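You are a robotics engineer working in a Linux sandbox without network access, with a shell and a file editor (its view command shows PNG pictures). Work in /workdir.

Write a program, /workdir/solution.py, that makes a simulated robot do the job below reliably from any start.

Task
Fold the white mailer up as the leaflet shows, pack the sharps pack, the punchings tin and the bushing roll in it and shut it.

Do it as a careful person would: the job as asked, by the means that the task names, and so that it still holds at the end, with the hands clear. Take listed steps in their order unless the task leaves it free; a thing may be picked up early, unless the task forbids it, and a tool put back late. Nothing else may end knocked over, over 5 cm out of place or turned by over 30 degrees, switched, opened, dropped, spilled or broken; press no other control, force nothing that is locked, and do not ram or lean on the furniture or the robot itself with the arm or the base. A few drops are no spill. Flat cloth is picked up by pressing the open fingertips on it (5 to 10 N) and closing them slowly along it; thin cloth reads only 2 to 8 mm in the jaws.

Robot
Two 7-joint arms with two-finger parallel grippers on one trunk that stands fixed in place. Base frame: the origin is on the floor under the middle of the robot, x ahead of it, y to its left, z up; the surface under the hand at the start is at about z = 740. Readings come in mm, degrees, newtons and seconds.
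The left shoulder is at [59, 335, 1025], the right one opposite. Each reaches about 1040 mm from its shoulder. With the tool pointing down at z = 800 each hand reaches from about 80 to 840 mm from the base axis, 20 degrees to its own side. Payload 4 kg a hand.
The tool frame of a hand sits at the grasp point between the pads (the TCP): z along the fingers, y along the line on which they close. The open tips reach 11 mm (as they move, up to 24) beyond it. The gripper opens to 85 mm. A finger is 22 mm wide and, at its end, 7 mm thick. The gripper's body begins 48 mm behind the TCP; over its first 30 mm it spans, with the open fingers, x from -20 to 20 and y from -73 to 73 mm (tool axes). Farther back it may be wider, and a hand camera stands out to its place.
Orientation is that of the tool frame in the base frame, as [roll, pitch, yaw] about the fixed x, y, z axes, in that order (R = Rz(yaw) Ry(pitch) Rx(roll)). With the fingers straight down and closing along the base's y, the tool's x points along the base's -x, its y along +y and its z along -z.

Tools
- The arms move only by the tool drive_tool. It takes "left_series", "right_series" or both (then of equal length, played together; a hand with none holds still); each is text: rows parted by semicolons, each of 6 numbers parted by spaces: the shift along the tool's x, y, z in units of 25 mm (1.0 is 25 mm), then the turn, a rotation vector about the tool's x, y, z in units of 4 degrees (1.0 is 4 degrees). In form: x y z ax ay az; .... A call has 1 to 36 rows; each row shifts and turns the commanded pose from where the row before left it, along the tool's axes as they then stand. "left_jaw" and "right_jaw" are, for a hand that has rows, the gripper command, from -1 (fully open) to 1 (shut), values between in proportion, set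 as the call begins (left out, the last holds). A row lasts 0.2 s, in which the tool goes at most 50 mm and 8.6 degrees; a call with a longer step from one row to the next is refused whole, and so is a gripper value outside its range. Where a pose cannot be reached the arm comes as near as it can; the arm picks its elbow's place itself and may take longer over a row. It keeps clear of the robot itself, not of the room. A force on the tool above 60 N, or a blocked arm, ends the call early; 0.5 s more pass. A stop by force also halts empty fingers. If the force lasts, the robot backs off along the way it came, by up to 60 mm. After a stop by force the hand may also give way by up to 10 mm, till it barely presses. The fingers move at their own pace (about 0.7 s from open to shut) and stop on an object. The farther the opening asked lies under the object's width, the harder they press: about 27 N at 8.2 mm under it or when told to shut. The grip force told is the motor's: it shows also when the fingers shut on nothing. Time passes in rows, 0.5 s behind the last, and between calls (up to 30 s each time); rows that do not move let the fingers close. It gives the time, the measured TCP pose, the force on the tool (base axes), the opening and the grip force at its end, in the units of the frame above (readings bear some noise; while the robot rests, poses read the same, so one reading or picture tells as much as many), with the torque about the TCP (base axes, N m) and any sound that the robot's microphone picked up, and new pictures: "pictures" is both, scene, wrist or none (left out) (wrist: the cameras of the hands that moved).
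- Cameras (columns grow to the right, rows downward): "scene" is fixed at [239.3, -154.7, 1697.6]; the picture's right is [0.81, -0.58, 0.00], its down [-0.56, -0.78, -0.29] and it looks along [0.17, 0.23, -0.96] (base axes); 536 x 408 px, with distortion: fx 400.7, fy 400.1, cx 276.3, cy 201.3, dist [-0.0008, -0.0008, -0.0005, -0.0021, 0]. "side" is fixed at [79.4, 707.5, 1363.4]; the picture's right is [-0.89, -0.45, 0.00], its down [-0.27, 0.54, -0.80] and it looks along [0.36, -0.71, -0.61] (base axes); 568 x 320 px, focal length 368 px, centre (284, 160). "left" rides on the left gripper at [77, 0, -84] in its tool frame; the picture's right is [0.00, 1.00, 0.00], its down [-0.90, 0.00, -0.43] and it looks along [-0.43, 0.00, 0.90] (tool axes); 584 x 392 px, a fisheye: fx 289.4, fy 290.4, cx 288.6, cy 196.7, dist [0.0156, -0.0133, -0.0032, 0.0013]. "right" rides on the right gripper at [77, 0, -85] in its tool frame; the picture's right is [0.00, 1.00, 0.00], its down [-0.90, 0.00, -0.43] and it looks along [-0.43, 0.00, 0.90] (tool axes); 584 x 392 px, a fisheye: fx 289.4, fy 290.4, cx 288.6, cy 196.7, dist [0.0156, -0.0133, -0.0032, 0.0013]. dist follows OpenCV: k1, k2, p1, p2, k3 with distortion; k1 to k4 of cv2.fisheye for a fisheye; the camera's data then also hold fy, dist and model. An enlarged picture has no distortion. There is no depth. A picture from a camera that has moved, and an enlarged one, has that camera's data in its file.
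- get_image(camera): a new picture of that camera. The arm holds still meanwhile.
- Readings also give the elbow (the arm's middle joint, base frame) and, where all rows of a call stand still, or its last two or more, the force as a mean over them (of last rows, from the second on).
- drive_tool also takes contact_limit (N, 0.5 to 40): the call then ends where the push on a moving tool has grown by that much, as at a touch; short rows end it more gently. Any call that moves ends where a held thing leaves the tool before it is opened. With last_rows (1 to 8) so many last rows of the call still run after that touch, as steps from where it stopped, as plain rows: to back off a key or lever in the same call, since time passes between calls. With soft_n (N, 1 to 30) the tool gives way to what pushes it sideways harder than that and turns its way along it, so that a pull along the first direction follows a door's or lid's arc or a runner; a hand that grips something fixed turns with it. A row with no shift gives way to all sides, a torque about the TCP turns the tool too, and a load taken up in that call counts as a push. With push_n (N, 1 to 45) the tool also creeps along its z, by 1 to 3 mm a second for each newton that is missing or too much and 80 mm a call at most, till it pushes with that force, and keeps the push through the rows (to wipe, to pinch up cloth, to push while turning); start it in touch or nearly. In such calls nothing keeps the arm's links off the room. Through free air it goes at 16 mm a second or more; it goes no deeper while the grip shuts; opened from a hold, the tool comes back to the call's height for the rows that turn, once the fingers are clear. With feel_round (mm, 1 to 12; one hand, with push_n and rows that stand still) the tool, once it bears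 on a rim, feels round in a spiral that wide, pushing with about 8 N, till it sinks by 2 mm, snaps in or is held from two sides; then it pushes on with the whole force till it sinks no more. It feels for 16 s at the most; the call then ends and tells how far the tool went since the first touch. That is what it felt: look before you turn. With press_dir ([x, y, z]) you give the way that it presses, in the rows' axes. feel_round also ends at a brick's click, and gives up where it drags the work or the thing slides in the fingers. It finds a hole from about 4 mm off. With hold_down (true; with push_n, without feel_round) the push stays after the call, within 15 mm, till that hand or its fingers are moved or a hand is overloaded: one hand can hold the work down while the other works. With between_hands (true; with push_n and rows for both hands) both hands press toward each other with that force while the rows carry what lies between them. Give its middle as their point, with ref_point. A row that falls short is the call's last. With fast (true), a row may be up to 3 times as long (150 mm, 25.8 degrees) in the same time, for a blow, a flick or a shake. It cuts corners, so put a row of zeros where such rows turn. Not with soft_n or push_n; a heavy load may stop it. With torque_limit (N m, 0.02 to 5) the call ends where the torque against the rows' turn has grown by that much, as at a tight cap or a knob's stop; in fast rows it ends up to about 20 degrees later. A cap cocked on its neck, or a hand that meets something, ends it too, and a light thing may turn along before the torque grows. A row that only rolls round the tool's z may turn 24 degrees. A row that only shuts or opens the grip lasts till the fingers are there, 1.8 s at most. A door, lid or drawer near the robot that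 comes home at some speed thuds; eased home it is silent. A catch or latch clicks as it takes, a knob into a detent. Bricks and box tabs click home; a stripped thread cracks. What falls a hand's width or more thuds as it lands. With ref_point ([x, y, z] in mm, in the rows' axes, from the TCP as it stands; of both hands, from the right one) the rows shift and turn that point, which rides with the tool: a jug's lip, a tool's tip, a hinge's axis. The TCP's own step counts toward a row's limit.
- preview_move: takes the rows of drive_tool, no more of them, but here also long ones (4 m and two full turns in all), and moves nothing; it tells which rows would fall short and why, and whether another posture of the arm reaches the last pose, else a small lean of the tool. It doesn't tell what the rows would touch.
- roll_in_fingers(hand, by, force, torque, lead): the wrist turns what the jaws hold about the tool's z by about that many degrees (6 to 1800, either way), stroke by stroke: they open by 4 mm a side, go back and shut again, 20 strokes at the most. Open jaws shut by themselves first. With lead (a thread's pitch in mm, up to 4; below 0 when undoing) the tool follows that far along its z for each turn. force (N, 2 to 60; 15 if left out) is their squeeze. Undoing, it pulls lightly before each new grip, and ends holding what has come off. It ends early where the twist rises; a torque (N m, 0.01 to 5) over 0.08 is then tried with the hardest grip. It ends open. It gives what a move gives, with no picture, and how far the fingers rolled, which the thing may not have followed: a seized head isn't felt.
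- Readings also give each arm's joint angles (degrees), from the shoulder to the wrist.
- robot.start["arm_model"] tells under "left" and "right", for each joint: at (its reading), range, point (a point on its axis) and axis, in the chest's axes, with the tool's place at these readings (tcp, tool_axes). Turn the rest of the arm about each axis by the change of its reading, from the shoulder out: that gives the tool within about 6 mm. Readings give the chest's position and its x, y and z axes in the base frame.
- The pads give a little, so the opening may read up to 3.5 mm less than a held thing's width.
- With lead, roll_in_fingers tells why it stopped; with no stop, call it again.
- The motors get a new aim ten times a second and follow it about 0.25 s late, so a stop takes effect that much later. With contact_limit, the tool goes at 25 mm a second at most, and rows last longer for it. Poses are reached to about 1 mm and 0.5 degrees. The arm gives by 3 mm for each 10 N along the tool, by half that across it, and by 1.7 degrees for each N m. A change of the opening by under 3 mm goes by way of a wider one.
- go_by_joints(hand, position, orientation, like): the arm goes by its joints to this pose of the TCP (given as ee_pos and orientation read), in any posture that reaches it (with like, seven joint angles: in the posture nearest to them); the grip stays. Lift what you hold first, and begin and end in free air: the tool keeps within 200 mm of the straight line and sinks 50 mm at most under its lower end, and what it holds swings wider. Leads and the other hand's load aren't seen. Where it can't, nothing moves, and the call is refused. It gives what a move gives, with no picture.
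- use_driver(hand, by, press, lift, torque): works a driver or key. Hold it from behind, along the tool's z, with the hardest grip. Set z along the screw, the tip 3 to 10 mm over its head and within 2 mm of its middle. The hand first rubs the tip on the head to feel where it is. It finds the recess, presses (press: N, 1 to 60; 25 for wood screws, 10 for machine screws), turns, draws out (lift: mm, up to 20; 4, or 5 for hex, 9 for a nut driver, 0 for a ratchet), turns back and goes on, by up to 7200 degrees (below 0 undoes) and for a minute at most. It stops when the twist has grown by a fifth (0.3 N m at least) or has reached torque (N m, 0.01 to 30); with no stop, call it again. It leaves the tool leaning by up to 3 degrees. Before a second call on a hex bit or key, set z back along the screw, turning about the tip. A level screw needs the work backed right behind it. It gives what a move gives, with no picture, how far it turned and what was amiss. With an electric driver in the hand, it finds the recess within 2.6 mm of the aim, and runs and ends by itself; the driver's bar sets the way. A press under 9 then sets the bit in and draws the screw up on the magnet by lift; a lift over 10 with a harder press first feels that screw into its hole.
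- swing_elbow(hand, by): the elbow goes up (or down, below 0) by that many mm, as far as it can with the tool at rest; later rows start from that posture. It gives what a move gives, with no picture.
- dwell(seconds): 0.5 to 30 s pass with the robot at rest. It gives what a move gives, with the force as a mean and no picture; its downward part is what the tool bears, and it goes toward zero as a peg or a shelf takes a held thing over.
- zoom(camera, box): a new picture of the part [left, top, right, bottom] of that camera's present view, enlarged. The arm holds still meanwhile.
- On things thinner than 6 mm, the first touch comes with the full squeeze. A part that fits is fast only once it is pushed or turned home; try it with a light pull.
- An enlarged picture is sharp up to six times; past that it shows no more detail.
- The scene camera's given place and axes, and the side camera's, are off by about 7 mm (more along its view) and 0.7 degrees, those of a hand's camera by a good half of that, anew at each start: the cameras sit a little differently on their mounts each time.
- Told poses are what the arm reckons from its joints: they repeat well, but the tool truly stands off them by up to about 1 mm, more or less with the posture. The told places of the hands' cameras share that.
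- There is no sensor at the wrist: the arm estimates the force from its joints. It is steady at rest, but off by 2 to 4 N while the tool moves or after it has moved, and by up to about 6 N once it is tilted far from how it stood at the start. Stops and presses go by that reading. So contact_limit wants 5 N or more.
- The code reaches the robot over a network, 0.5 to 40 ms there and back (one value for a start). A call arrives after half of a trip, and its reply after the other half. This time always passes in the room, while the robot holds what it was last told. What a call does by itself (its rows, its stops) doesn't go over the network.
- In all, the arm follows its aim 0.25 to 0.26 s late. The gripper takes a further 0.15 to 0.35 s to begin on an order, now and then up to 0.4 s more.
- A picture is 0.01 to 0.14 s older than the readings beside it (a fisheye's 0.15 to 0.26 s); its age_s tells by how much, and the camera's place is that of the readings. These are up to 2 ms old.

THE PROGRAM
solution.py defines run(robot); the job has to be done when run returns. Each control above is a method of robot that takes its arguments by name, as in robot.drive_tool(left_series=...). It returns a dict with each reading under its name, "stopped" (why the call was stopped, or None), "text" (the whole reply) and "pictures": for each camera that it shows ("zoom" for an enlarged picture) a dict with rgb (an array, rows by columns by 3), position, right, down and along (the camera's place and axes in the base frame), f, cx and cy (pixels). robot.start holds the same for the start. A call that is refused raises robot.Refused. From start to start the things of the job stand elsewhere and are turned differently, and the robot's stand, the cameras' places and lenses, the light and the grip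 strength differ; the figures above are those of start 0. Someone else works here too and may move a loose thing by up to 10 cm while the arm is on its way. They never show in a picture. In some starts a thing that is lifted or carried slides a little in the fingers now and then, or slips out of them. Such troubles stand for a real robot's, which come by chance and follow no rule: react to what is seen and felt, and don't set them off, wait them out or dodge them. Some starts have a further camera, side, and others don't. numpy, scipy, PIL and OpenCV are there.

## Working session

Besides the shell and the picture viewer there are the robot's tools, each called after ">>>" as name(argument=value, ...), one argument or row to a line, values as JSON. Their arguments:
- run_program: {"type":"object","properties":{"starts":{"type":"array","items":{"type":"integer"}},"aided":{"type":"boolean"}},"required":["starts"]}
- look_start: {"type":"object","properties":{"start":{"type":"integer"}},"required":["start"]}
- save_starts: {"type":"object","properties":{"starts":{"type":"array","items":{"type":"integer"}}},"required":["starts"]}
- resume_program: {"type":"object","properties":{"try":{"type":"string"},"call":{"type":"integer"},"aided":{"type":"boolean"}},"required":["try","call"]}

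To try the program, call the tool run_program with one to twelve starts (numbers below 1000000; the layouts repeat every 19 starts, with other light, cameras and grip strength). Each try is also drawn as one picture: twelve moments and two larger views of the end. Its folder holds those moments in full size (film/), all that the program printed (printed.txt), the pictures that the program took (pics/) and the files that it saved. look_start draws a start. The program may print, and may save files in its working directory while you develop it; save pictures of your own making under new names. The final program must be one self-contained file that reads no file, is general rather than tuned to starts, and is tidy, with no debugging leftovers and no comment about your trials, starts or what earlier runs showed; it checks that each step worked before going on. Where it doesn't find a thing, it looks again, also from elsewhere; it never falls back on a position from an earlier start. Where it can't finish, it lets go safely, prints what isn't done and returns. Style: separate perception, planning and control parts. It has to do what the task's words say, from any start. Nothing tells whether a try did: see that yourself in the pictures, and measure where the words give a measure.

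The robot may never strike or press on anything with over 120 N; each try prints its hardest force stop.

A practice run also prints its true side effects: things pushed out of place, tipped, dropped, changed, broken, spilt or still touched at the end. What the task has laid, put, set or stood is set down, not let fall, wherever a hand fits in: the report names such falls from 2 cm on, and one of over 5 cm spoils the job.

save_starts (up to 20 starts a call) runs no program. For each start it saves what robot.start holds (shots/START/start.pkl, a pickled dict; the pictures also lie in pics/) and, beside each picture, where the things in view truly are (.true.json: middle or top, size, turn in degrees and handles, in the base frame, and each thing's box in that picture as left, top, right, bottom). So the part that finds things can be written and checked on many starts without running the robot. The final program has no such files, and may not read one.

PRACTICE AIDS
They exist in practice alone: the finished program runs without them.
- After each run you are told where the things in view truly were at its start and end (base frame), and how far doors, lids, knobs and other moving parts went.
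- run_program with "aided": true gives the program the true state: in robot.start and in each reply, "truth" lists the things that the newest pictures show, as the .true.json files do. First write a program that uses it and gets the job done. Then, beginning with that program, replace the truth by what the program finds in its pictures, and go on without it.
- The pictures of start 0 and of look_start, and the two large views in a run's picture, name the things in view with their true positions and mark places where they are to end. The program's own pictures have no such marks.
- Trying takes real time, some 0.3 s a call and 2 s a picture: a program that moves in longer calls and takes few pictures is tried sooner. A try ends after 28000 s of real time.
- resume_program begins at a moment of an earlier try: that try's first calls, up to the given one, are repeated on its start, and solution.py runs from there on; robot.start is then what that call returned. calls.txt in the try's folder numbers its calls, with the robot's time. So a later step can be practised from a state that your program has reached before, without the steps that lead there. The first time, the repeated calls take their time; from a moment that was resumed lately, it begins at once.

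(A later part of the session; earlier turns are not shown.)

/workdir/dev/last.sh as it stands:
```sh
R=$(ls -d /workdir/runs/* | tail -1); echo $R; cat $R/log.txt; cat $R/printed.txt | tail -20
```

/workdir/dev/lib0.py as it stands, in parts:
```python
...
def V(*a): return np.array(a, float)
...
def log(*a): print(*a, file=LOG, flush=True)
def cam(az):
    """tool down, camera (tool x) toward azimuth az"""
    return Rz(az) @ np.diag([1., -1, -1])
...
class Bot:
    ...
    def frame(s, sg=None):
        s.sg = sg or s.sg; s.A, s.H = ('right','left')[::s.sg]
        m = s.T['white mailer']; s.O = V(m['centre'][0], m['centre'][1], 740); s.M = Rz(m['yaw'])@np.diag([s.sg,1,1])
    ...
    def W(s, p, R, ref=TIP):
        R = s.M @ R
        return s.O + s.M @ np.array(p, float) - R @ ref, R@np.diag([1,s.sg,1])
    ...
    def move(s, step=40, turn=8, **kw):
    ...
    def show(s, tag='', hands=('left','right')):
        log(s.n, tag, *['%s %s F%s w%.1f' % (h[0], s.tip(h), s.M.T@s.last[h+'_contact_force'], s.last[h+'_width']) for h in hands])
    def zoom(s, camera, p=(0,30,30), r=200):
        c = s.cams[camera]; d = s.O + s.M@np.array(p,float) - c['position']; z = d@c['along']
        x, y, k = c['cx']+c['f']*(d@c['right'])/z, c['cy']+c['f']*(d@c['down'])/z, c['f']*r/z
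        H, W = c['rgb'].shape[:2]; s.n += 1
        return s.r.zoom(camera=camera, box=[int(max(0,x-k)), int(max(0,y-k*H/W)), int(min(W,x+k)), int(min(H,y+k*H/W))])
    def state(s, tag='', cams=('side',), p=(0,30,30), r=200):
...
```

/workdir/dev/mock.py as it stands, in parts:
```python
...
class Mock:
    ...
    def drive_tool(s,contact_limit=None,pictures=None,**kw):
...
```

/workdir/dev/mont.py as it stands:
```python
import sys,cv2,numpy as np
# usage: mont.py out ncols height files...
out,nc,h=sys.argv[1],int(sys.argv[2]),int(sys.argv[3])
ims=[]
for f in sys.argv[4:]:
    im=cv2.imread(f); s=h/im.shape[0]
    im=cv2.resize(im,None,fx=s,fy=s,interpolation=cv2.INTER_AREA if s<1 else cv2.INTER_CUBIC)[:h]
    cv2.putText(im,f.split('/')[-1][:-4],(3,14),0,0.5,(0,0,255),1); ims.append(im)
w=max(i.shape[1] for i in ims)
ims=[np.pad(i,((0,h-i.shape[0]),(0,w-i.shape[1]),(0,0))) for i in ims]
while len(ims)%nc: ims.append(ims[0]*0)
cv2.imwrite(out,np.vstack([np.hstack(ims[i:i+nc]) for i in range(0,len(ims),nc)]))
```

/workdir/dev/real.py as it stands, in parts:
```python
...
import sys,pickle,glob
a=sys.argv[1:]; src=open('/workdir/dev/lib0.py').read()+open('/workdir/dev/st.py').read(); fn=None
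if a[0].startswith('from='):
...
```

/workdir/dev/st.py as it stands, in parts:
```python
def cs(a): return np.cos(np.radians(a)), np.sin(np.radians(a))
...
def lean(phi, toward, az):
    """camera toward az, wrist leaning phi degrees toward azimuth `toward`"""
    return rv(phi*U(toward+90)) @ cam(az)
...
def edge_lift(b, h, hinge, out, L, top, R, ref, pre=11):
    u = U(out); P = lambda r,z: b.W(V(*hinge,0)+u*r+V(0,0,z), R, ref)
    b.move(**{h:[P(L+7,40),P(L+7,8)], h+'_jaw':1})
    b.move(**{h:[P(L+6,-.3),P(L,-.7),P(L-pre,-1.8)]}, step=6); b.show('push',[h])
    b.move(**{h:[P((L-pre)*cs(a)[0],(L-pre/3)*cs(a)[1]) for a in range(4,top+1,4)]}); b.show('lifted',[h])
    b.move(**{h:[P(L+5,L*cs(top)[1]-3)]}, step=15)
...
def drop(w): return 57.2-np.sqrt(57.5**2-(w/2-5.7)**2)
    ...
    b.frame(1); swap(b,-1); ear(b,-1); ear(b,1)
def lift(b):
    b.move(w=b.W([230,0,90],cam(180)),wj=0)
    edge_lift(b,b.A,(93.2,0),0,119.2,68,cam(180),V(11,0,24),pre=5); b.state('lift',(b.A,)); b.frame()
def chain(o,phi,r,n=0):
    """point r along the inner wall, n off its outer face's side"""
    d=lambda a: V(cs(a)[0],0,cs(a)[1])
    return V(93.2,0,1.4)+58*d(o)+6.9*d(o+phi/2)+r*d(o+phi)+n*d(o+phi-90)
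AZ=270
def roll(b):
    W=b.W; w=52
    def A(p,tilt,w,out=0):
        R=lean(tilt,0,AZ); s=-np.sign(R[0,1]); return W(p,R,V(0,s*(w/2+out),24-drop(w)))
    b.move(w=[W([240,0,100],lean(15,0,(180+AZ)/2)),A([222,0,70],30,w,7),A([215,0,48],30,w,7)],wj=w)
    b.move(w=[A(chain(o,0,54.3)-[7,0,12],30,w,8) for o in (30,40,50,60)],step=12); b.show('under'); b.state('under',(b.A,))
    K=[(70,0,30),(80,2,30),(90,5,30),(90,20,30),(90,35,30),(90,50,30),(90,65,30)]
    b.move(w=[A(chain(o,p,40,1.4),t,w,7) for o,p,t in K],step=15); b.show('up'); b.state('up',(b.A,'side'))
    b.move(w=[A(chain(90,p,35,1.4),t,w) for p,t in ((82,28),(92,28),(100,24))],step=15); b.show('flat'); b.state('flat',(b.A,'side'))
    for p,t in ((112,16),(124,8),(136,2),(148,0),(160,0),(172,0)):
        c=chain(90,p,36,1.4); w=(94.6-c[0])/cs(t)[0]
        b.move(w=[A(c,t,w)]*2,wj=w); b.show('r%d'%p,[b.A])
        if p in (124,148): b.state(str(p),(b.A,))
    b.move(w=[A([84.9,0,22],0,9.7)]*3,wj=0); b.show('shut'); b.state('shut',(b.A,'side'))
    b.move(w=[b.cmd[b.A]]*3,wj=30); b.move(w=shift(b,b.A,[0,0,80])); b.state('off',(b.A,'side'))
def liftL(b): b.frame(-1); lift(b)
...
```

```bash
cd /workdir
python - <<'E'
s=open('dev/st.py').read()
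s=s[:s.index('def x1')]
s=s.replace("edge_lift(b,b.A,(93.2,0),0,119.2,68,cam(180),V(11,0,24),pre=5); b.state('lift',(b.A,)); b.frame()","""edge_lift(b,b.A,(156,0),0,56.4,72,cam(180),V(11,0,24),pre=7); b.state('lift',(b.A,)); b.frame()
    P=lambda p,t: b.W(p,lean(t,0,180),V(11,0,24))
    b.move(w=[P([218,0,40],50),P([212,0,21],50),P([190,0,21],50)],step=20)
    b.move(w=[P(chain(o,42,36,1.4),50) for o in (0,8,16,24,32,40)]); b.show('40',[b.A]); b.state('40',(b.A,))
    b.move(w=[P(chain(o,42,36,1.4),50) for o in (50,60,70,80,90)]); b.show('90',[b.A]); b.state('90',(b.A,))
    b.move(w=[P(chain(o,30,36,3),50) for o in (75,60,45,30)]+[P([190,0,70],50)]); b.state('rest',(b.A,))""")
i=s.index("    b.move(w=[W([240,0,100]"); j=s.index("    b.move(w=[A(chain(90,p,35,1.4)")
s=s[:i]+'''    b.move(w=[A([190,0,80],30,w,7)],wj=w)
    K=[(30,30,30),(45,35,30),(60,40,30),(75,45,30),(90,50,30),(90,65,30)]
    b.move(w=[A(chain(o,p,40,1.4),t,w,7) for o,p,t in K],step=15); b.show('up'); b.state('up',(b.A,'side'))
'''+s[j:]
s=s.replace("if p in (124,148): b.state","b.state")
open('dev/st.py','w').write(s)
E
python dev/real.py from=020:earsL liftL rollL
```

```text
resume 020_start1 call 118
```

>>> resume_program(
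  try="020_start1",
  call=118,
  aided=true,
)

```text
start 1: the program ran to its end; ended at 227 s after 39 calls; force stops 0; side effects: spares mailer is still touched; picture: runs/023_start1/film.png
truly, at the start (base frame, mm): white mailer middle [436.0, 151.0, 741.0], turned -84.0 degrees; sharps pack middle [722.0, -103.0, 748.0], turned 150.0 degrees; white mailer inside top [440.0, 151.0, 743.0], turned -84.0 degrees; punchings tin middle [446.0, -136.0, 749.0], turned -146.0 degrees; bushing roll middle [598.0, -12.0, 748.0], turned -139.0 degrees; white mailer left back ear middle [509.0, 275.0, 741.0], turned to 0.0 degrees (shut 90.0, open 0.0); white mailer back wall middle [523.0, 160.0, 741.0], turned to -0.0 degrees (shut 90.0, open 0.0); white mailer left outer wall middle [422.0, 273.0, 741.0], turned to -0.0 degrees (shut 90.0, open 0.0); white mailer left lid wing middle [599.0, 272.0, 741.0], turned to 0.0 degrees (shut 90.0, open 0.0); white mailer left wall top middle [419.0, 305.0, 741.0], turned to 0.0 degrees (shut 90.0, open 0.0); white mailer lid middle [609.0, 170.0, 741.0], turned to -0.0 degrees (shut 90.0, open 0.0); white mailer left inner wall middle [416.0, 336.0, 741.0], turned to 0.0 degrees (shut 90.0, open 0.0); care kit case middle [517.0, -295.0, 754.0], turned -90.0 degrees; white mailer left front ear middle [337.0, 257.0, 741.0], turned to -0.0 degrees (shut 90.0, open 0.0); white mailer front wall middle [348.0, 141.0, 741.0], turned to 0.0 degrees (shut 90.0, open 0.0); white mailer right back ear middle [534.0, 45.0, 741.0], turned to 0.0 degrees (shut 90.0, open 0.0)
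truly, at the end (base frame, mm): white mailer middle [434.0, 150.0, 741.0], turned -84.0 degrees; sharps pack middle [722.0, -103.0, 748.0], turned 150.0 degrees; white mailer inside top [438.0, 150.0, 743.0], turned -84.0 degrees; punchings tin middle [446.0, -136.0, 749.0], turned -146.0 degrees; bushing roll middle [598.0, -12.0, 748.0], turned -139.0 degrees; white mailer left inner wall middle [423.0, 254.0, 806.0], turned to 74.9 degrees (shut 90.0, open 0.0); white mailer front wall middle [375.0, 144.0, 770.0], turned to 88.2 degrees (shut 90.0, open 0.0); white mailer back wall middle [496.0, 156.0, 770.0], turned to 83.5 degrees (shut 90.0, open 0.0); white mailer right back ear middle [479.0, 65.0, 772.0], turned to 92.2 degrees (shut 90.0, open 0.0); white mailer right front ear middle [410.0, 57.0, 770.0], turned to 90.2 degrees (shut 90.0, open 0.0); white mailer left wall top middle [421.0, 279.0, 790.0], turned to 26.8 degrees (shut 90.0, open 0.0); white mailer right outer wall middle [447.0, 28.0, 742.0], turned to 0.8 degrees (shut 90.0, open 0.0); white mailer left back ear middle [461.0, 244.0, 772.0], turned to 87.9 degrees (shut 90.0, open 0.0); white mailer left front ear middle [391.0, 236.0, 770.0], turned to 89.5 degrees (shut 90.0, open 0.0); white mailer left outer wall middle [423.0, 261.0, 764.0], turned to 51.7 degrees (shut 90.0, open 0.0); white mailer left lid wing middle [525.0, 263.0, 846.0], turned to 0.2 degrees (shut 90.0, open 0.0)
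truly, parts that move: white mailer left back ear turns from 90 (shut) to 0 (open) degrees: 0 at the start, 0 to 90.4 on the way, 87.9 at the end; white mailer back wall turns from 90 (shut) to 0 (open) degrees: -0 at the start, -0 to 83.9 on the way, 83.5 at the end; white mailer left outer wall turns from 90 (shut) to 0 (open) degrees: -0 at the start, -0 to 90.5 on the way, 51.7 at the end; white mailer left lid wing turns from 90 (shut) to 0 (open) degrees: 0 at the start, 0 to 0.2 on the way, 0.2 at the end; white mailer left wall top turns from 90 (shut) to 0 (open) degrees: 0 at the start, 0 to 56.8 on the way, 26.8 at the end; white mailer lid turns from 90 (shut) to 0 (open) degrees: -0 at the start, -31.5 to -0 on the way, -31.4 at the end; white mailer left inner wall turns from 90 (shut) to 0 (open) degrees: 0 at the start, 0 to 134.4 on the way, 74.9 at the end; white mailer left front ear turns from 90 (shut) to 0 (open) degrees: -0 at the start, -0 to 91.1 on the way, 89.5 at the end
```

```bash
cd /workdir && sh dev/last.sh
```

```text
/workdir/runs/023_start1
3 push l [224.7   1.1   0. ] F[17.8 -1.2  8.1] w0.0
4 lifted l [181.3   0.3  50.4] F[ 1.8 -0.5  2.1] w0.0
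   # lift F=88 B=83 lid=-31 LFe=91 LBe=90 RFe=90 RBe=92 Lt=1 Li=31 Ro=1 P=([434.0, 150.0, 741.0], -84.0, 0)
8 40 l [154.    0.8  71.6] F[ 2.6 -2.   0. ] w0.0
   # 40 Lo=34 Lt=7 Li=50
10 90 l [73.1  0.6 85.4] F[ 1.7 -0.8  3.7] w0.0
   # 90 Lo=84 Lt=9 Li=58
   # rest Lo=38 Lt=1 Li=31
== liftL 131 t 206.6 [[-76, 68, -59, 110, 10, 47, 105], [7, 63, -51, 97, 48, 22, 23]]
15 up l [80.1  0.1 63.6] F[ 2.6 -1.9  2.4] w51.9 r [-17.7   1.5   7.8] F[-1.4 -0.9 33.8] w0.0
   # up Lo=90 Lt=10 Li=58
18 flat l [74.8  0.4 44.8] F[-1.  -0.7  3. ] w52.5 r [-17.7   1.5   7.8] F[-0.8 -1.1 34.3] w0.0
   # flat Lt=13 Li=88
21 r112 l [73.2  0.4 42.8] F[ 1.8 -2.1  1.3] w44.1
   # 112 Lo=89 Lt=10 Li=102
23 r124 l [74.7  0.2 39.2] F[ 1.1 -0.7  3. ] w38.9
   # 124 Lo=90 Lt=7 Li=115
25 r136 l [77.1  0.6 34.9] F[ 2.3 -1.2  2.3] w34.8
   # 136 Li=126
27 r148 l [78.5  0.3 30.5] F[-1.   1.   1.7] w42.0
   # 148 LBe=89 Lo=88 Li=128
29 r160 l [83.   0.5 29. ] F[ 1.7 -0.9  8.3] w23.2
   # 160 LBe=90 Lo=90 Lt=18 Li=134
31 r172 l [86.6  0.6 25.6] F[0.9 0.4 6.9] w15.9
   # 172 B=84 LFe=90 Lt=38 Li=128
33 shut l [90.3  0.7 23.1] F[ 1.6 -0.5  5.3] w9.3 r [-17.6   1.6   7.8] F[-0.3 -0.9 35. ] w0.0
   # shut Lt=57 Li=122
   # off LBe=88 Lo=52 Lt=27 Li=75
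== rollL 157 t 226.8 [[-27, 39, -62, 114, 43, 54, 117], [7, 63, -51, 97, 48, 22, 23]]
```

```bash
cd /workdir && python - <<'E'
s=open('dev/st.py').read()
s=s.replace("    b.move(w=[A([84.9,0,22],0,9.7)]*3,wj=0); b.show('shut'); b.state('shut',(b.A,'side'))\n","""    b.move(w=[A([84.9,0,23],0,9.7)]*3,wj=0); b.show('shut'); b.state('shut',(b.A,))
    for z in (19,16,13): b.move(w=[A([84.9,0,z],0,9.7)]); b.show('down'); b.state('down',(b.A,))
""").replace("b.show('r%d'%p,[b.A])\n        b.state(str(p),(b.A,))","b.show('r%d'%p,[b.A])")
open('dev/st.py','w').write(s)
E
python dev/real.py from=023:liftL rollL
```

```text
resume 023_start1 call 131
```

>>> resume_program(
  try="023_start1",
  call=131,
  aided=true,
)

```text
start 1: the program ran to its end; ended at 230 s after 25 calls; force stops 0; side effects: spares mailer is still touched; picture: runs/024_start1/film.png
truly, at the start (base frame, mm): white mailer middle [436.0, 151.0, 741.0], turned -84.0 degrees; sharps pack middle [722.0, -103.0, 748.0], turned 150.0 degrees; white mailer inside top [440.0, 151.0, 743.0], turned -84.0 degrees; punchings tin middle [446.0, -136.0, 749.0], turned -146.0 degrees; bushing roll middle [598.0, -12.0, 748.0], turned -139.0 degrees; white mailer left back ear middle [509.0, 275.0, 741.0], turned to 0.0 degrees (shut 90.0, open 0.0); white mailer back wall middle [523.0, 160.0, 741.0], turned to -0.0 degrees (shut 90.0, open 0.0); white mailer left outer wall middle [422.0, 273.0, 741.0], turned to -0.0 degrees (shut 90.0, open 0.0); white mailer left lid wing middle [599.0, 272.0, 741.0], turned to 0.0 degrees (shut 90.0, open 0.0); white mailer left wall top middle [419.0, 305.0, 741.0], turned to 0.0 degrees (shut 90.0, open 0.0); white mailer lid middle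 [609.0, 170.0, 741.0], turned to -0.0 degrees (shut 90.0, open 0.0); white mailer left inner wall middle [416.0, 336.0, 741.0], turned to 0.0 degrees (shut 90.0, open 0.0); care kit case middle [517.0, -295.0, 754.0], turned -90.0 degrees; white mailer left front ear middle [337.0, 257.0, 741.0], turned to -0.0 degrees (shut 90.0, open 0.0); white mailer front wall middle [348.0, 141.0, 741.0], turned to 0.0 degrees (shut 90.0, open 0.0); white mailer right back ear middle [534.0, 45.0, 741.0], turned to 0.0 degrees (shut 90.0, open 0.0)
truly, at the end (base frame, mm): white mailer middle [434.0, 150.0, 741.0], turned -84.0 degrees; sharps pack middle [722.0, -103.0, 748.0], turned 150.0 degrees; white mailer inside top [438.0, 150.0, 743.0], turned -84.0 degrees; punchings tin middle [446.0, -136.0, 749.0], turned -146.0 degrees; bushing roll middle [598.0, -12.0, 748.0], turned -139.0 degrees; white mailer left inner wall middle [424.0, 253.0, 804.0], turned to 76.1 degrees (shut 90.0, open 0.0); white mailer front wall middle [375.0, 144.0, 770.0], turned to 88.2 degrees (shut 90.0, open 0.0); white mailer back wall middle [496.0, 156.0, 770.0], turned to 83.5 degrees (shut 90.0, open 0.0); white mailer right back ear middle [479.0, 65.0, 772.0], turned to 92.2 degrees (shut 90.0, open 0.0); white mailer right front ear middle [410.0, 57.0, 770.0], turned to 90.2 degrees (shut 90.0, open 0.0); white mailer left wall top middle [421.0, 279.0, 791.0], turned to 30.3 degrees (shut 90.0, open 0.0); white mailer left back ear middle [461.0, 244.0, 772.0], turned to 87.8 degrees (shut 90.0, open 0.0); white mailer left front ear middle [391.0, 236.0, 770.0], turned to 89.4 degrees (shut 90.0, open 0.0); white mailer left outer wall middle [423.0, 261.0, 764.0], turned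 to 51.9 degrees (shut 90.0, open 0.0); white mailer right outer wall middle [447.0, 28.0, 742.0], turned to 0.8 degrees (shut 90.0, open 0.0); white mailer left lid wing middle [525.0, 263.0, 846.0], turned to 0.2 degrees (shut 90.0, open 0.0)
truly, parts that move: white mailer left back ear turns from 90 (shut) to 0 (open) degrees: 0 at the start, 0 to 90.4 on the way, 87.8 at the end; white mailer back wall turns from 90 (shut) to 0 (open) degrees: -0 at the start, -0 to 83.7 on the way, 83.5 at the end; white mailer left outer wall turns from 90 (shut) to 0 (open) degrees: -0 at the start, -0 to 90.5 on the way, 51.9 at the end; white mailer left lid wing turns from 90 (shut) to 0 (open) degrees: 0 at the start, 0 to 0.2 on the way, 0.2 at the end; white mailer left wall top turns from 90 (shut) to 0 (open) degrees: 0 at the start, 0 to 59.1 on the way, 30.3 at the end; white mailer lid turns from 90 (shut) to 0 (open) degrees: -0 at the start, -31.5 to -0 on the way, -31.4 at the end; white mailer left inner wall turns from 90 (shut) to 0 (open) degrees: 0 at the start, 0 to 135.3 on the way, 76.1 at the end; white mailer left front ear turns from 90 (shut) to 0 (open) degrees: -0 at the start, -0 to 91 on the way, 89.4 at the end
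```

```bash
cd /workdir && sh dev/last.sh
```

```text
/workdir/runs/024_start1
2 up l [79.9  0.  63.8] F[ 2.1 -1.2  2.4] w51.9 r [-17.6   1.4   7.8] F[-1.5 -1.  33.9] w0.0
   # up F=88 B=83 LFe=91 LBe=90 RFe=90 RBe=92 Lo=90 Lt=10 Li=58 Ro=1 P=([434.0, 150.0, 741.0], -84.0, 0)
5 flat l [74.4  0.3 45.3] F[-0.8 -2.7  2.3] w52.5 r [-17.7   1.4   7.8] F[-0.8 -1.5 34.6] w0.0
   # flat Lt=13 Li=88
8 r112 l [73.5  0.6 42.8] F[ 0.3 -0.6  1.5] w43.5
9 r124 l [75.  -0.2 39.3] F[ 0.5 -1.6  2. ] w38.9
10 r136 l [77.3  0.8 35. ] F[ 0.2 -0.3  2.2] w33.9
11 r148 l [80.1  0.4 31.1] F[ 1.1 -0.3  4.7] w28.7
12 r160 l [82.8  0.8 27.3] F[-0.1  0.3  5.4] w23.5
13 r172 l [86.4  0.9 25.4] F[0.3 0.3 5.3] w16.5
14 shut l [90.1  0.9 23. ] F[ 1.6 -0.2  4.6] w9.3 r [-17.5   1.4   7.8] F[ 0.1 -0.9 34.2] w0.0
   # shut B=84 LFe=90 Lt=57 Li=122
16 down l [90.1  0.9 22.9] F[ 2.5 -2.1 14. ] w9.3 r [-17.5   1.5   7.8] F[-0.1 -0.7 34. ] w0.0
   # down Lt=58
18 down l [90.1  0.9 22.8] F[ 3.4 -3.1 21.7] w9.3 r [-17.5   1.5   7.8] F[-0.  -0.7 33.9] w0.0
   # down Lt=59 Li=121
20 down l [90.1  0.9 22.7] F[ 4.4 -4.3 29.2] w9.3 r [-17.5   1.5   7.8] F[ 0.2  0.  33.8] w0.0
   # down Li=120
   # off LFe=89 LBe=88 Lo=52 Lt=30 Li=76
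== rollL 156 t 229.9 [[-27, 40, -61, 115, 45, 52, 116], [7, 63, -51, 97, 48, 22, 23]]
```

```bash
cd /workdir
python - <<'E'
s=open('dev/st.py').read()
i=s.index("def lift(b)"); j=s.index("def chain")
s=s[:i]+'''def FA(b,p,tilt,w,out=0,x=0):
    R=lean(tilt,0,AZ); s=-np.sign(R[0,1]); return b.W(p,R,V(x,s*(w/2+out),24-drop(w)))
def lift(b):
    P=lambda x,y,z: FA(b,[x,y,z],0,0,7,-11); h=b.A
    b.move(w=[b.W([200,-20,100],lean(20,0,220)),P(160,-64,50),P(160,-64,8)],wj=0); b.show('free',[h])
    b.move(w=[P(160,-62,-.3),P(158,-53,-.5)],step=6); b.show('side',[h])
    b.move(w=[P(151,-53,-.7),P(145,-53,-1.8)],step=6); b.show('push',[h]); b.state('push',(h,))
    for A in ((4,8),(12,16),(20,24,28),(32,36,40,44,48)):
        b.move(w=[P(93.2+52*cs(a)[0],-53,55*cs(a)[1]) for a in A]); b.show('lift',[h]); b.state('lift',(h,))
    b.move(w=[P(140,-62,36),P(150,-85,40)],step=12); b.state('rest',(h,))
'''+s[j:]
i=s.index("    def A(p,tilt,w,out=0)"); j=s.index("    b.move(w=[A(chain(90,p,35,1.4)")
s=s[:i]+'''    A=lambda *a: FA(b,*a)
    b.move(w=[A([215,-80,45],30,0,7),A([222,0,35],45,0,7),A([212,0,20],45,0,7)])
    b.move(w=[A(chain(o,0,54.3)-[9,0,14],45,0,7) for o in (18,26,34,42,50,58,66)],step=15); b.show('under',[b.A]); b.state('under',(b.A,))
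    b.move(w=[A(chain(o,0,35,1.4),40,0,7) for o in (60,45)]+[A(chain(35,0,30,1.4),30,w,7)]); b.move(w=[b.cmd[b.A]]*3,wj=w)
    K=[(45,0,30),(60,0,30),(75,0,30),(90,0,30),(90,15,30),(90,30,30),(90,45,30)]
    b.move(w=[A(chain(o,p,26,1.4),t,w,7) for o,p,t in K],step=15); b.show('up'); b.state('up',(b.A,))
    b.move(w=[A(chain(90,p,r,1.4),30,w,7) for p,r in ((55,30),(65,35),(72,40))],step=15); b.show('up'); b.state('up',(b.A,))
'''+s[j:]
s=s.replace("b.show('r%d'%p,[b.A])","b.show('r%d'%p,[b.A]); b.state('',(b.A,))").replace("for z in (19,16,13)","for z in (20,)")
open('dev/st.py','w').write(s)
E
python dev/real.py from=020:earsL liftL rollL
```

```text
resume 020_start1 call 118
```

>>> resume_program(
  try="020_start1",
  call=118,
  aided=true,
)

```text
start 1: the program ran to its end; ended at 230 s after 46 calls; force stops 0; side effects: spares mailer is still touched; picture: runs/025_start1/film.png
truly, at the start (base frame, mm): white mailer middle [436.0, 151.0, 741.0], turned -84.0 degrees; sharps pack middle [722.0, -103.0, 748.0], turned 150.0 degrees; white mailer inside top [440.0, 151.0, 743.0], turned -84.0 degrees; punchings tin middle [446.0, -136.0, 749.0], turned -146.0 degrees; bushing roll middle [598.0, -12.0, 748.0], turned -139.0 degrees; white mailer left back ear middle [509.0, 275.0, 741.0], turned to 0.0 degrees (shut 90.0, open 0.0); white mailer back wall middle [523.0, 160.0, 741.0], turned to -0.0 degrees (shut 90.0, open 0.0); white mailer left outer wall middle [422.0, 273.0, 741.0], turned to -0.0 degrees (shut 90.0, open 0.0); white mailer left lid wing middle [599.0, 272.0, 741.0], turned to 0.0 degrees (shut 90.0, open 0.0); white mailer left wall top middle [419.0, 305.0, 741.0], turned to 0.0 degrees (shut 90.0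, open 0.0); white mailer lid middle [609.0, 170.0, 741.0], turned to -0.0 degrees (shut 90.0, open 0.0); white mailer left inner wall middle [416.0, 336.0, 741.0], turned to 0.0 degrees (shut 90.0, open 0.0); care kit case middle [517.0, -295.0, 754.0], turned -90.0 degrees; white mailer left front ear middle [337.0, 257.0, 741.0], turned to -0.0 degrees (shut 90.0, open 0.0); white mailer front wall middle [348.0, 141.0, 741.0], turned to 0.0 degrees (shut 90.0, open 0.0); white mailer right back ear middle [534.0, 45.0, 741.0], turned to 0.0 degrees (shut 90.0, open 0.0)
truly, at the end (base frame, mm): white mailer middle [435.0, 151.0, 741.0], turned -85.0 degrees; sharps pack middle [722.0, -103.0, 748.0], turned 150.0 degrees; white mailer inside top [439.0, 152.0, 743.0], turned -85.0 degrees; punchings tin middle [446.0, -136.0, 749.0], turned -146.0 degrees; bushing roll middle [598.0, -12.0, 748.0], turned -139.0 degrees; white mailer left wall top middle [426.0, 241.0, 801.0], turned to 69.4 degrees (shut 90.0, open 0.0); white mailer back wall middle [496.0, 157.0, 771.0], turned to 84.6 degrees (shut 90.0, open 0.0); white mailer front wall middle [375.0, 146.0, 770.0], turned to 88.0 degrees (shut 90.0, open 0.0); white mailer right back ear middle [478.0, 66.0, 772.0], turned to 92.3 degrees (shut 90.0, open 0.0); white mailer right front ear middle [409.0, 59.0, 770.0], turned to 90.2 degrees (shut 90.0, open 0.0); white mailer left inner wall middle [427.0, 237.0, 773.0], turned to 109.1 degrees (shut 90.0, open 0.0); white mailer left outer wall middle [426.0, 244.0, 771.0], turned to 89.8 degrees (shut 90.0, open 0.0); white mailer right outer wall middle [446.0, 29.0, 742.0], turned to 0.3 degrees (shut 90.0, open 0.0); white mailer left back ear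 middle [462.0, 244.0, 772.0], turned to 89.5 degrees (shut 90.0, open 0.0); white mailer left lid wing middle [524.0, 264.0, 846.0], turned to 0.2 degrees (shut 90.0, open 0.0); white mailer left front ear middle [393.0, 238.0, 770.0], turned to 89.6 degrees (shut 90.0, open 0.0)
truly, parts that move: white mailer left back ear turns from 90 (shut) to 0 (open) degrees: 0 at the start, 0 to 90.9 on the way, 89.5 at the end; white mailer back wall turns from 90 (shut) to 0 (open) degrees: -0 at the start, -0 to 85.8 on the way, 84.6 at the end; white mailer left outer wall turns from 90 (shut) to 0 (open) degrees: -0 at the start, -0 to 90.5 on the way, 89.8 at the end; white mailer left lid wing turns from 90 (shut) to 0 (open) degrees: 0 at the start, 0 to 0.2 on the way, 0.2 at the end; white mailer left wall top turns from 90 (shut) to 0 (open) degrees: 0 at the start, -1 to 98 on the way, 69.4 at the end; white mailer lid turns from 90 (shut) to 0 (open) degrees: -0 at the start, -0 to -0 on the way, -0 at the end; white mailer left inner wall turns from 90 (shut) to 0 (open) degrees: 0 at the start, 0 to 109.1 on the way, 109.1 at the end; white mailer left front ear turns from 90 (shut) to 0 (open) degrees: -0 at the start, -0 to 91.2 on the way, 89.6 at the end
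```

```bash
cd /workdir && sh dev/last.sh
```

```text
/workdir/runs/025_start1
1 free l [165.5 -74.5   7.2] F[-1.  -0.7  1.1] w0.0
2 side l [164.3 -66.8   0. ] F[ 2.5 -7.3  5.2] w0.0
3 push l [157.2 -65.8  -0.1] F[11.1 -4.5 10.7] w0.0
   # push F=88 B=83 LFe=91 LBe=90 RFe=90 RBe=92 P=([434.0, 151.0, 741.0], -85.0, 0)
5 lift l [156.1 -65.7   5.8] F[ 8.3 -2.6  0.2] w0.0
   # lift Lo=6 Lt=-1
7 lift l [154.6 -65.7  13.3] F[ 9.  -2.9  0.3] w0.0
   # lift Lo=14
9 lift l [150.2 -65.8  25.3] F[ 9.  -3.9  2.8] w0.0
   # lift Lo=27 P=([435.0, 151.0, 741.0], -85.0, 0)
11 lift l [138.6 -66.1  40.9] F[ 9.2 -5.1  5.9] w0.0
   # lift Lo=46
   # rest Lo=17
== liftL 132 t 201.2 [[-32, 35, -52, 137, 56, 33, 107], [7, 63, -51, 97, 48, 22, 22]]
16 under l [136.7   0.5  91.3] F[ 0.4 -2.5 -0.1] w0.0
   # under Lo=64 Lt=6 Li=5
20 up l [99.2  0.8 66.3] F[ 3.5 -1.2  3.7] w51.9 r [-17.2   1.    7.7] F[ 1.1 -0.6 33. ] w0.0
   # up LBe=91 Lo=90 Lt=27 Li=13
22 up l [77.1  0.2 59.2] F[3.1 0.2 2.3] w52.8 r [-17.2   1.    7.7] F[ 1.3 -0.3 33.7] w0.0
   # up Lt=55 Li=11
24 flat l [75.   0.5 45.8] F[2.6 0.4 4.2] w52.8 r [-17.2   1.    7.7] F[ 2.  -0.2 32.6] w0.0
   # flat LBe=90 Lt=78 Li=16
27 r112 l [73.2  0.2 43.3] F[ 0.8 -0.1  4.3] w43.2
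   #  B=84 Lt=88 Li=17
29 r124 l [75.2  0.1 39.5] F[ 1.9 -1.2  3.4] w38.9
   #  Lt=91 Li=27
31 r136 l [77.7  0.5 36.3] F[ 3.7 -0.6  5.5] w34.8
   #  B=85 Lt=94 Li=35
33 r148 l [80.8  1.1 32.7] F[3.3 0.1 6.4] w28.7
   #  Lt=96 Li=46
35 r160 l [83.6  0.9 28. ] F[2.7 0.6 5. ] w23.2
   #  B=86 Lt=98 Li=57
37 r172 l [85.7  1.4 25.3] F[-0.2 -1.2  5.8] w20.3
   #  B=85 LFe=89 LBe=89 Lo=89 Lt=94 Li=67
39 shut l [86.6  1.3 25.9] F[-0.1 -2.  11.6] w18.3 r [-17.3   1.    7.7] F[ 1.8  0.2 33.1] w0.0
   # shut Lt=87 Li=78
41 down l [86.7  1.3 25.9] F[ 0.7 -3.1 19.5] w18.3 r [-17.3   1.    7.7] F[ 2.1 -0.  32.9] w0.0
   # down Lt=86 Li=79
   # off LFe=90 LBe=90 Lo=90 Lt=69 Li=109
== rollL 164 t 229.8 [[-30, 44, -68, 113, 49, 59, 113], [7, 63, -51, 97, 48, 22, 23]]
```

```bash
cd /workdir && tail -9 runs/025*/calls.txt; python dev/mont.py dev/v.png 3 392 $(ls runs/025*/pics/*left.png | tail -5) $(ls runs/025*/pics/*zoom*.png | tail -1); ls runs/025*/pics | tail -4
```

```text
156 223.7 s get_image
157 224.8 s drive_tool
158 224.8 s get_image
159 225.5 s drive_tool
160 225.6 s get_image
161 228.1 s drive_tool
162 229.8 s drive_tool
163 229.8 s get_image
164 229.8 s zoom
195_left.json
195_left.png
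196_zoom.json
196_zoom.png
```

View /workdir/dev/v.png

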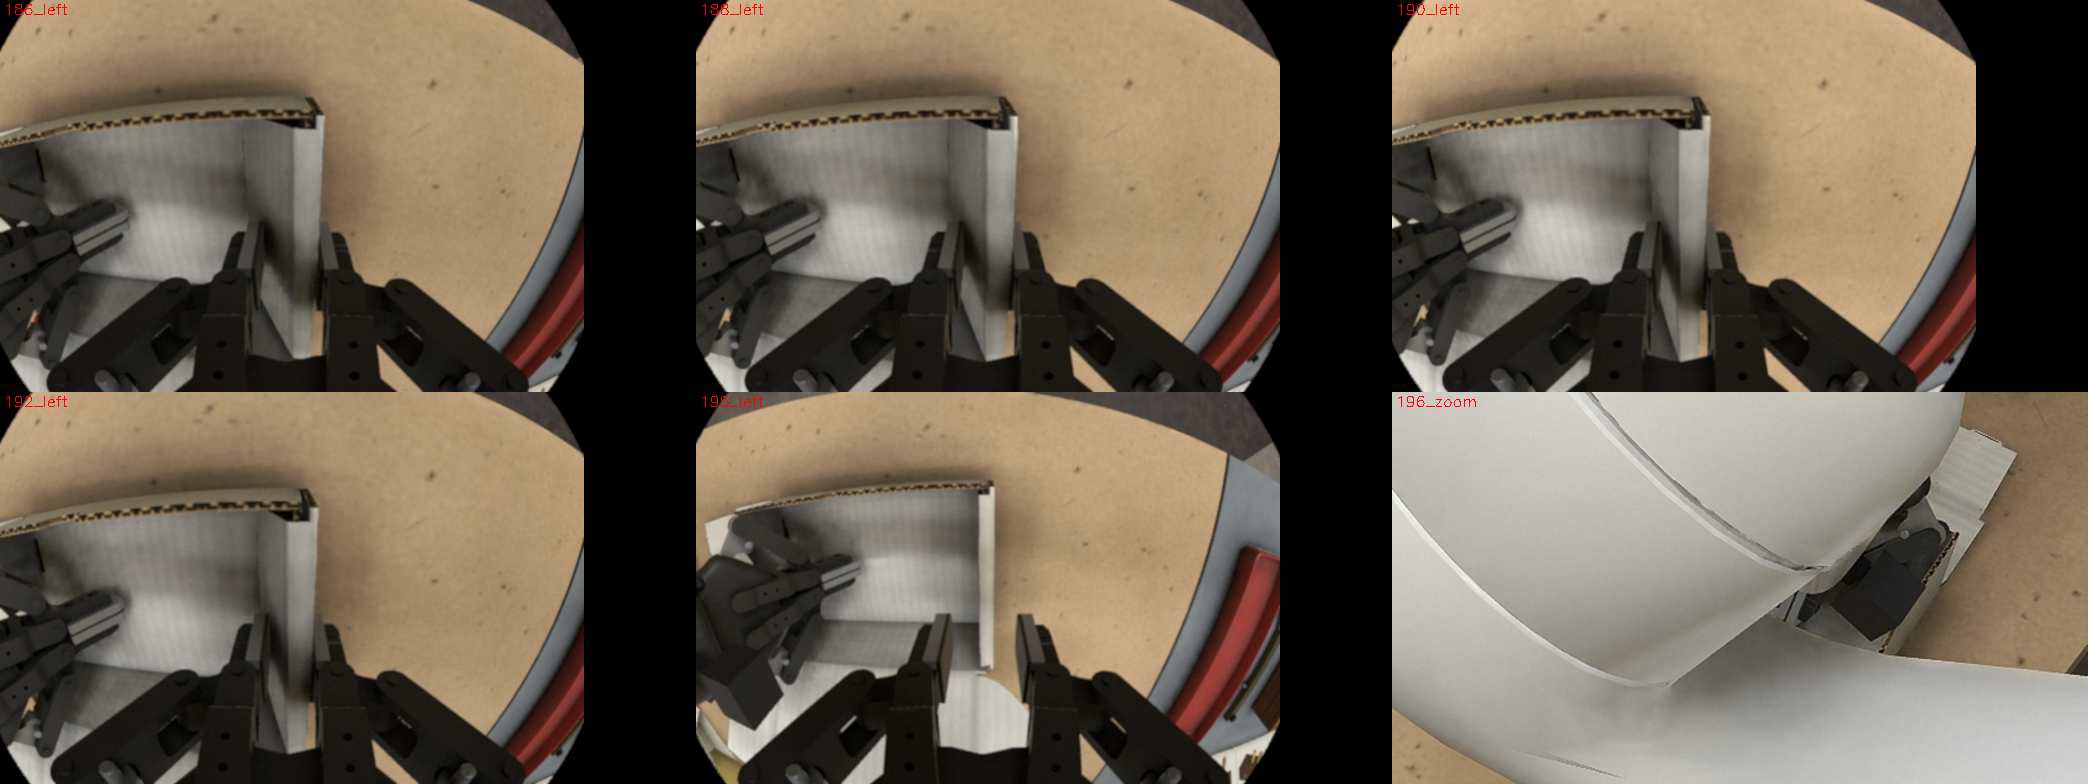

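```bash
cd /workdir && cat dev/lib0.py > solution.py && cat >> solution.py <<'E'
def run(robot):
    b=Bot.__new__(Bot); 
    def st(r): log([l for l in r['text'].split('\n') if not l.startswith(('right','chest','left_or','left_j','left_el','left j'))],[(t['name'][13:],t['now']) for t in r.get('truth',[]) if 'left' in t['name'] and 'wall' in t['name']])
    def z(): st(robot.zoom(camera='right',box=[150,0,430,160]))
    st(robot.get_image(camera='right')); z()
    for i in range(3):
        st(robot.drive_tool(left_series='0 0 -0.01 0 0 0',left_jaw=1-30/42.5)); z()
    st(robot.drive_tool(left_series='0 0 -1 0 0 0;0 0 -1 0 0 0;0 0 -1 0 0 0')); z()
E
```

```text
(no output)
```

>>> resume_program(
  try="025_start1",
  call=160,
  aided=true,
)

```text
start 1: the program ran to its end; ended at 231 s after 10 calls; force stops 0; side effects: spares mailer is still touched; picture: runs/026_start1/film.png
truly, at the start (base frame, mm): white mailer middle [436.0, 151.0, 741.0], turned -84.0 degrees; sharps pack middle [722.0, -103.0, 748.0], turned 150.0 degrees; white mailer inside top [440.0, 151.0, 743.0], turned -84.0 degrees; punchings tin middle [446.0, -136.0, 749.0], turned -146.0 degrees; bushing roll middle [598.0, -12.0, 748.0], turned -139.0 degrees; white mailer left back ear middle [509.0, 275.0, 741.0], turned to 0.0 degrees (shut 90.0, open 0.0); white mailer back wall middle [523.0, 160.0, 741.0], turned to -0.0 degrees (shut 90.0, open 0.0); white mailer left outer wall middle [422.0, 273.0, 741.0], turned to -0.0 degrees (shut 90.0, open 0.0); white mailer left lid wing middle [599.0, 272.0, 741.0], turned to 0.0 degrees (shut 90.0, open 0.0); white mailer left wall top middle [419.0, 305.0, 741.0], turned to 0.0 degrees (shut 90.0, open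 0.0); white mailer lid middle [609.0, 170.0, 741.0], turned to -0.0 degrees (shut 90.0, open 0.0); white mailer left inner wall middle [416.0, 336.0, 741.0], turned to 0.0 degrees (shut 90.0, open 0.0); care kit case middle [517.0, -295.0, 754.0], turned -90.0 degrees; white mailer left front ear middle [337.0, 257.0, 741.0], turned to -0.0 degrees (shut 90.0, open 0.0); white mailer front wall middle [348.0, 141.0, 741.0], turned to 0.0 degrees (shut 90.0, open 0.0); white mailer right back ear middle [534.0, 45.0, 741.0], turned to 0.0 degrees (shut 90.0, open 0.0)
truly, at the end (base frame, mm): white mailer middle [435.0, 151.0, 741.0], turned -85.0 degrees; sharps pack middle [722.0, -103.0, 748.0], turned 150.0 degrees; white mailer inside top [439.0, 152.0, 743.0], turned -85.0 degrees; punchings tin middle [446.0, -136.0, 749.0], turned -146.0 degrees; bushing roll middle [598.0, -12.0, 748.0], turned -139.0 degrees; white mailer left wall top middle [426.0, 241.0, 800.0], turned to 79.0 degrees (shut 90.0, open 0.0); white mailer back wall middle [496.0, 157.0, 771.0], turned to 84.5 degrees (shut 90.0, open 0.0); white mailer front wall middle [375.0, 146.0, 770.0], turned to 88.0 degrees (shut 90.0, open 0.0); white mailer right back ear middle [478.0, 66.0, 772.0], turned to 92.3 degrees (shut 90.0, open 0.0); white mailer right front ear middle [409.0, 59.0, 770.0], turned to 90.2 degrees (shut 90.0, open 0.0); white mailer left inner wall middle [427.0, 237.0, 772.0], turned to 100.2 degrees (shut 90.0, open 0.0); white mailer left outer wall middle [426.0, 244.0, 771.0], turned to 89.6 degrees (shut 90.0, open 0.0); white mailer left back ear middle [462.0, 244.0, 772.0], turned to 89.5 degrees (shut 90.0, open 0.0); white mailer left front ear middle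 [393.0, 238.0, 770.0], turned to 89.5 degrees (shut 90.0, open 0.0); white mailer right outer wall middle [446.0, 29.0, 742.0], turned to 0.3 degrees (shut 90.0, open 0.0); white mailer left lid wing middle [524.0, 263.0, 846.0], turned to 0.2 degrees (shut 90.0, open 0.0)
truly, parts that move: white mailer left back ear turns from 90 (shut) to 0 (open) degrees: 0 at the start, 0 to 90.9 on the way, 89.5 at the end; white mailer back wall turns from 90 (shut) to 0 (open) degrees: -0 at the start, -0 to 85.8 on the way, 84.5 at the end; white mailer left outer wall turns from 90 (shut) to 0 (open) degrees: -0 at the start, -0 to 90.5 on the way, 89.6 at the end; white mailer left lid wing turns from 90 (shut) to 0 (open) degrees: 0 at the start, 0 to 0.2 on the way, 0.2 at the end; white mailer left wall top turns from 90 (shut) to 0 (open) degrees: 0 at the start, -1 to 98 on the way, 79 at the end; white mailer lid turns from 90 (shut) to 0 (open) degrees: -0 at the start, -0 to -0 on the way, -0 at the end; white mailer left inner wall turns from 90 (shut) to 0 (open) degrees: 0 at the start, 0 to 100.9 on the way, 100.2 at the end; white mailer left front ear turns from 90 (shut) to 0 (open) degrees: -0 at the start, -0 to 91.2 on the way, 89.5 at the end
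```

```bash
cd /workdir && sh dev/last.sh; python dev/mont.py dev/v.png 3 330 $(ls runs/026*/pics/*.png | tail -6)
```

```text
/workdir/runs/026_start1
['taken'] [('left wall top', 86.3), ('left inner wall', 78.9), ('left outer wall', 88.8)]
['1.59 times; it has an f, cx and cy of its own'] [('left wall top', 86.3), ('left inner wall', 78.9), ('left outer wall', 88.8)]
['time_s: 227.8', 'left_ee_pos: [427.7, 239.7, 783.9]', 'left_contact_force: [-0.9, 1.0, 1.3]', 'left_moment: [-0.2, -0.12, -0.09]', 'left_width: 30.4', 'left_gripper_force: 0.0'] [('left inner wall', 100.9), ('left outer wall', 89.6), ('left wall top', 78.2)]
['1.59 times; it has an f, cx and cy of its own'] [('left inner wall', 100.9), ('left outer wall', 89.6), ('left wall top', 78.2)]
['time_s: 228.6', 'left_ee_pos: [427.8, 239.7, 784.0]', 'left_contact_force: [-1.1, 1.0, 1.0]', 'left_moment: [-0.17, -0.14, -0.09]', 'left_width: 30.4', 'left_gripper_force: 0.1'] [('left inner wall', 100.5), ('left outer wall', 89.6), ('left wall top', 78.6)]
['1.59 times; it has an f, cx and cy of its own'] [('left inner wall', 100.5), ('left outer wall', 89.6), ('left wall top', 78.6)]
['time_s: 229.3', 'left_ee_pos: [427.7, 239.7, 784.0]', 'left_contact_force: [-0.8, 0.9, 1.0]', 'left_moment: [-0.14, -0.09, -0.11]', 'left_width: 30.4', 'left_gripper_force: 0.0'] [('left inner wall', 100.3), ('left outer wall', 89.6), ('left wall top', 78.8)]
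['1.59 times; it has an f, cx and cy of its own'] [('left inner wall', 100.3), ('left outer wall', 89.6), ('left wall top', 78.8)]
['time_s: 230.5', 'left_ee_pos: [427.6, 240.2, 859.2]', 'left_contact_force: [-0.4, 0.3, -0.3]', 'left_moment: [-0.22, 0.15, -0.1]', 'left_width: 30.4', 'left_gripper_force: 0.1'] [('left wall top', 79.0), ('left inner wall', 100.2), ('left outer wall', 89.6)]
['1.59 times; it has an f, cx and cy of its own'] [('left wall top', 79.0), ('left inner wall', 100.2), ('left outer wall', 89.6)]
```

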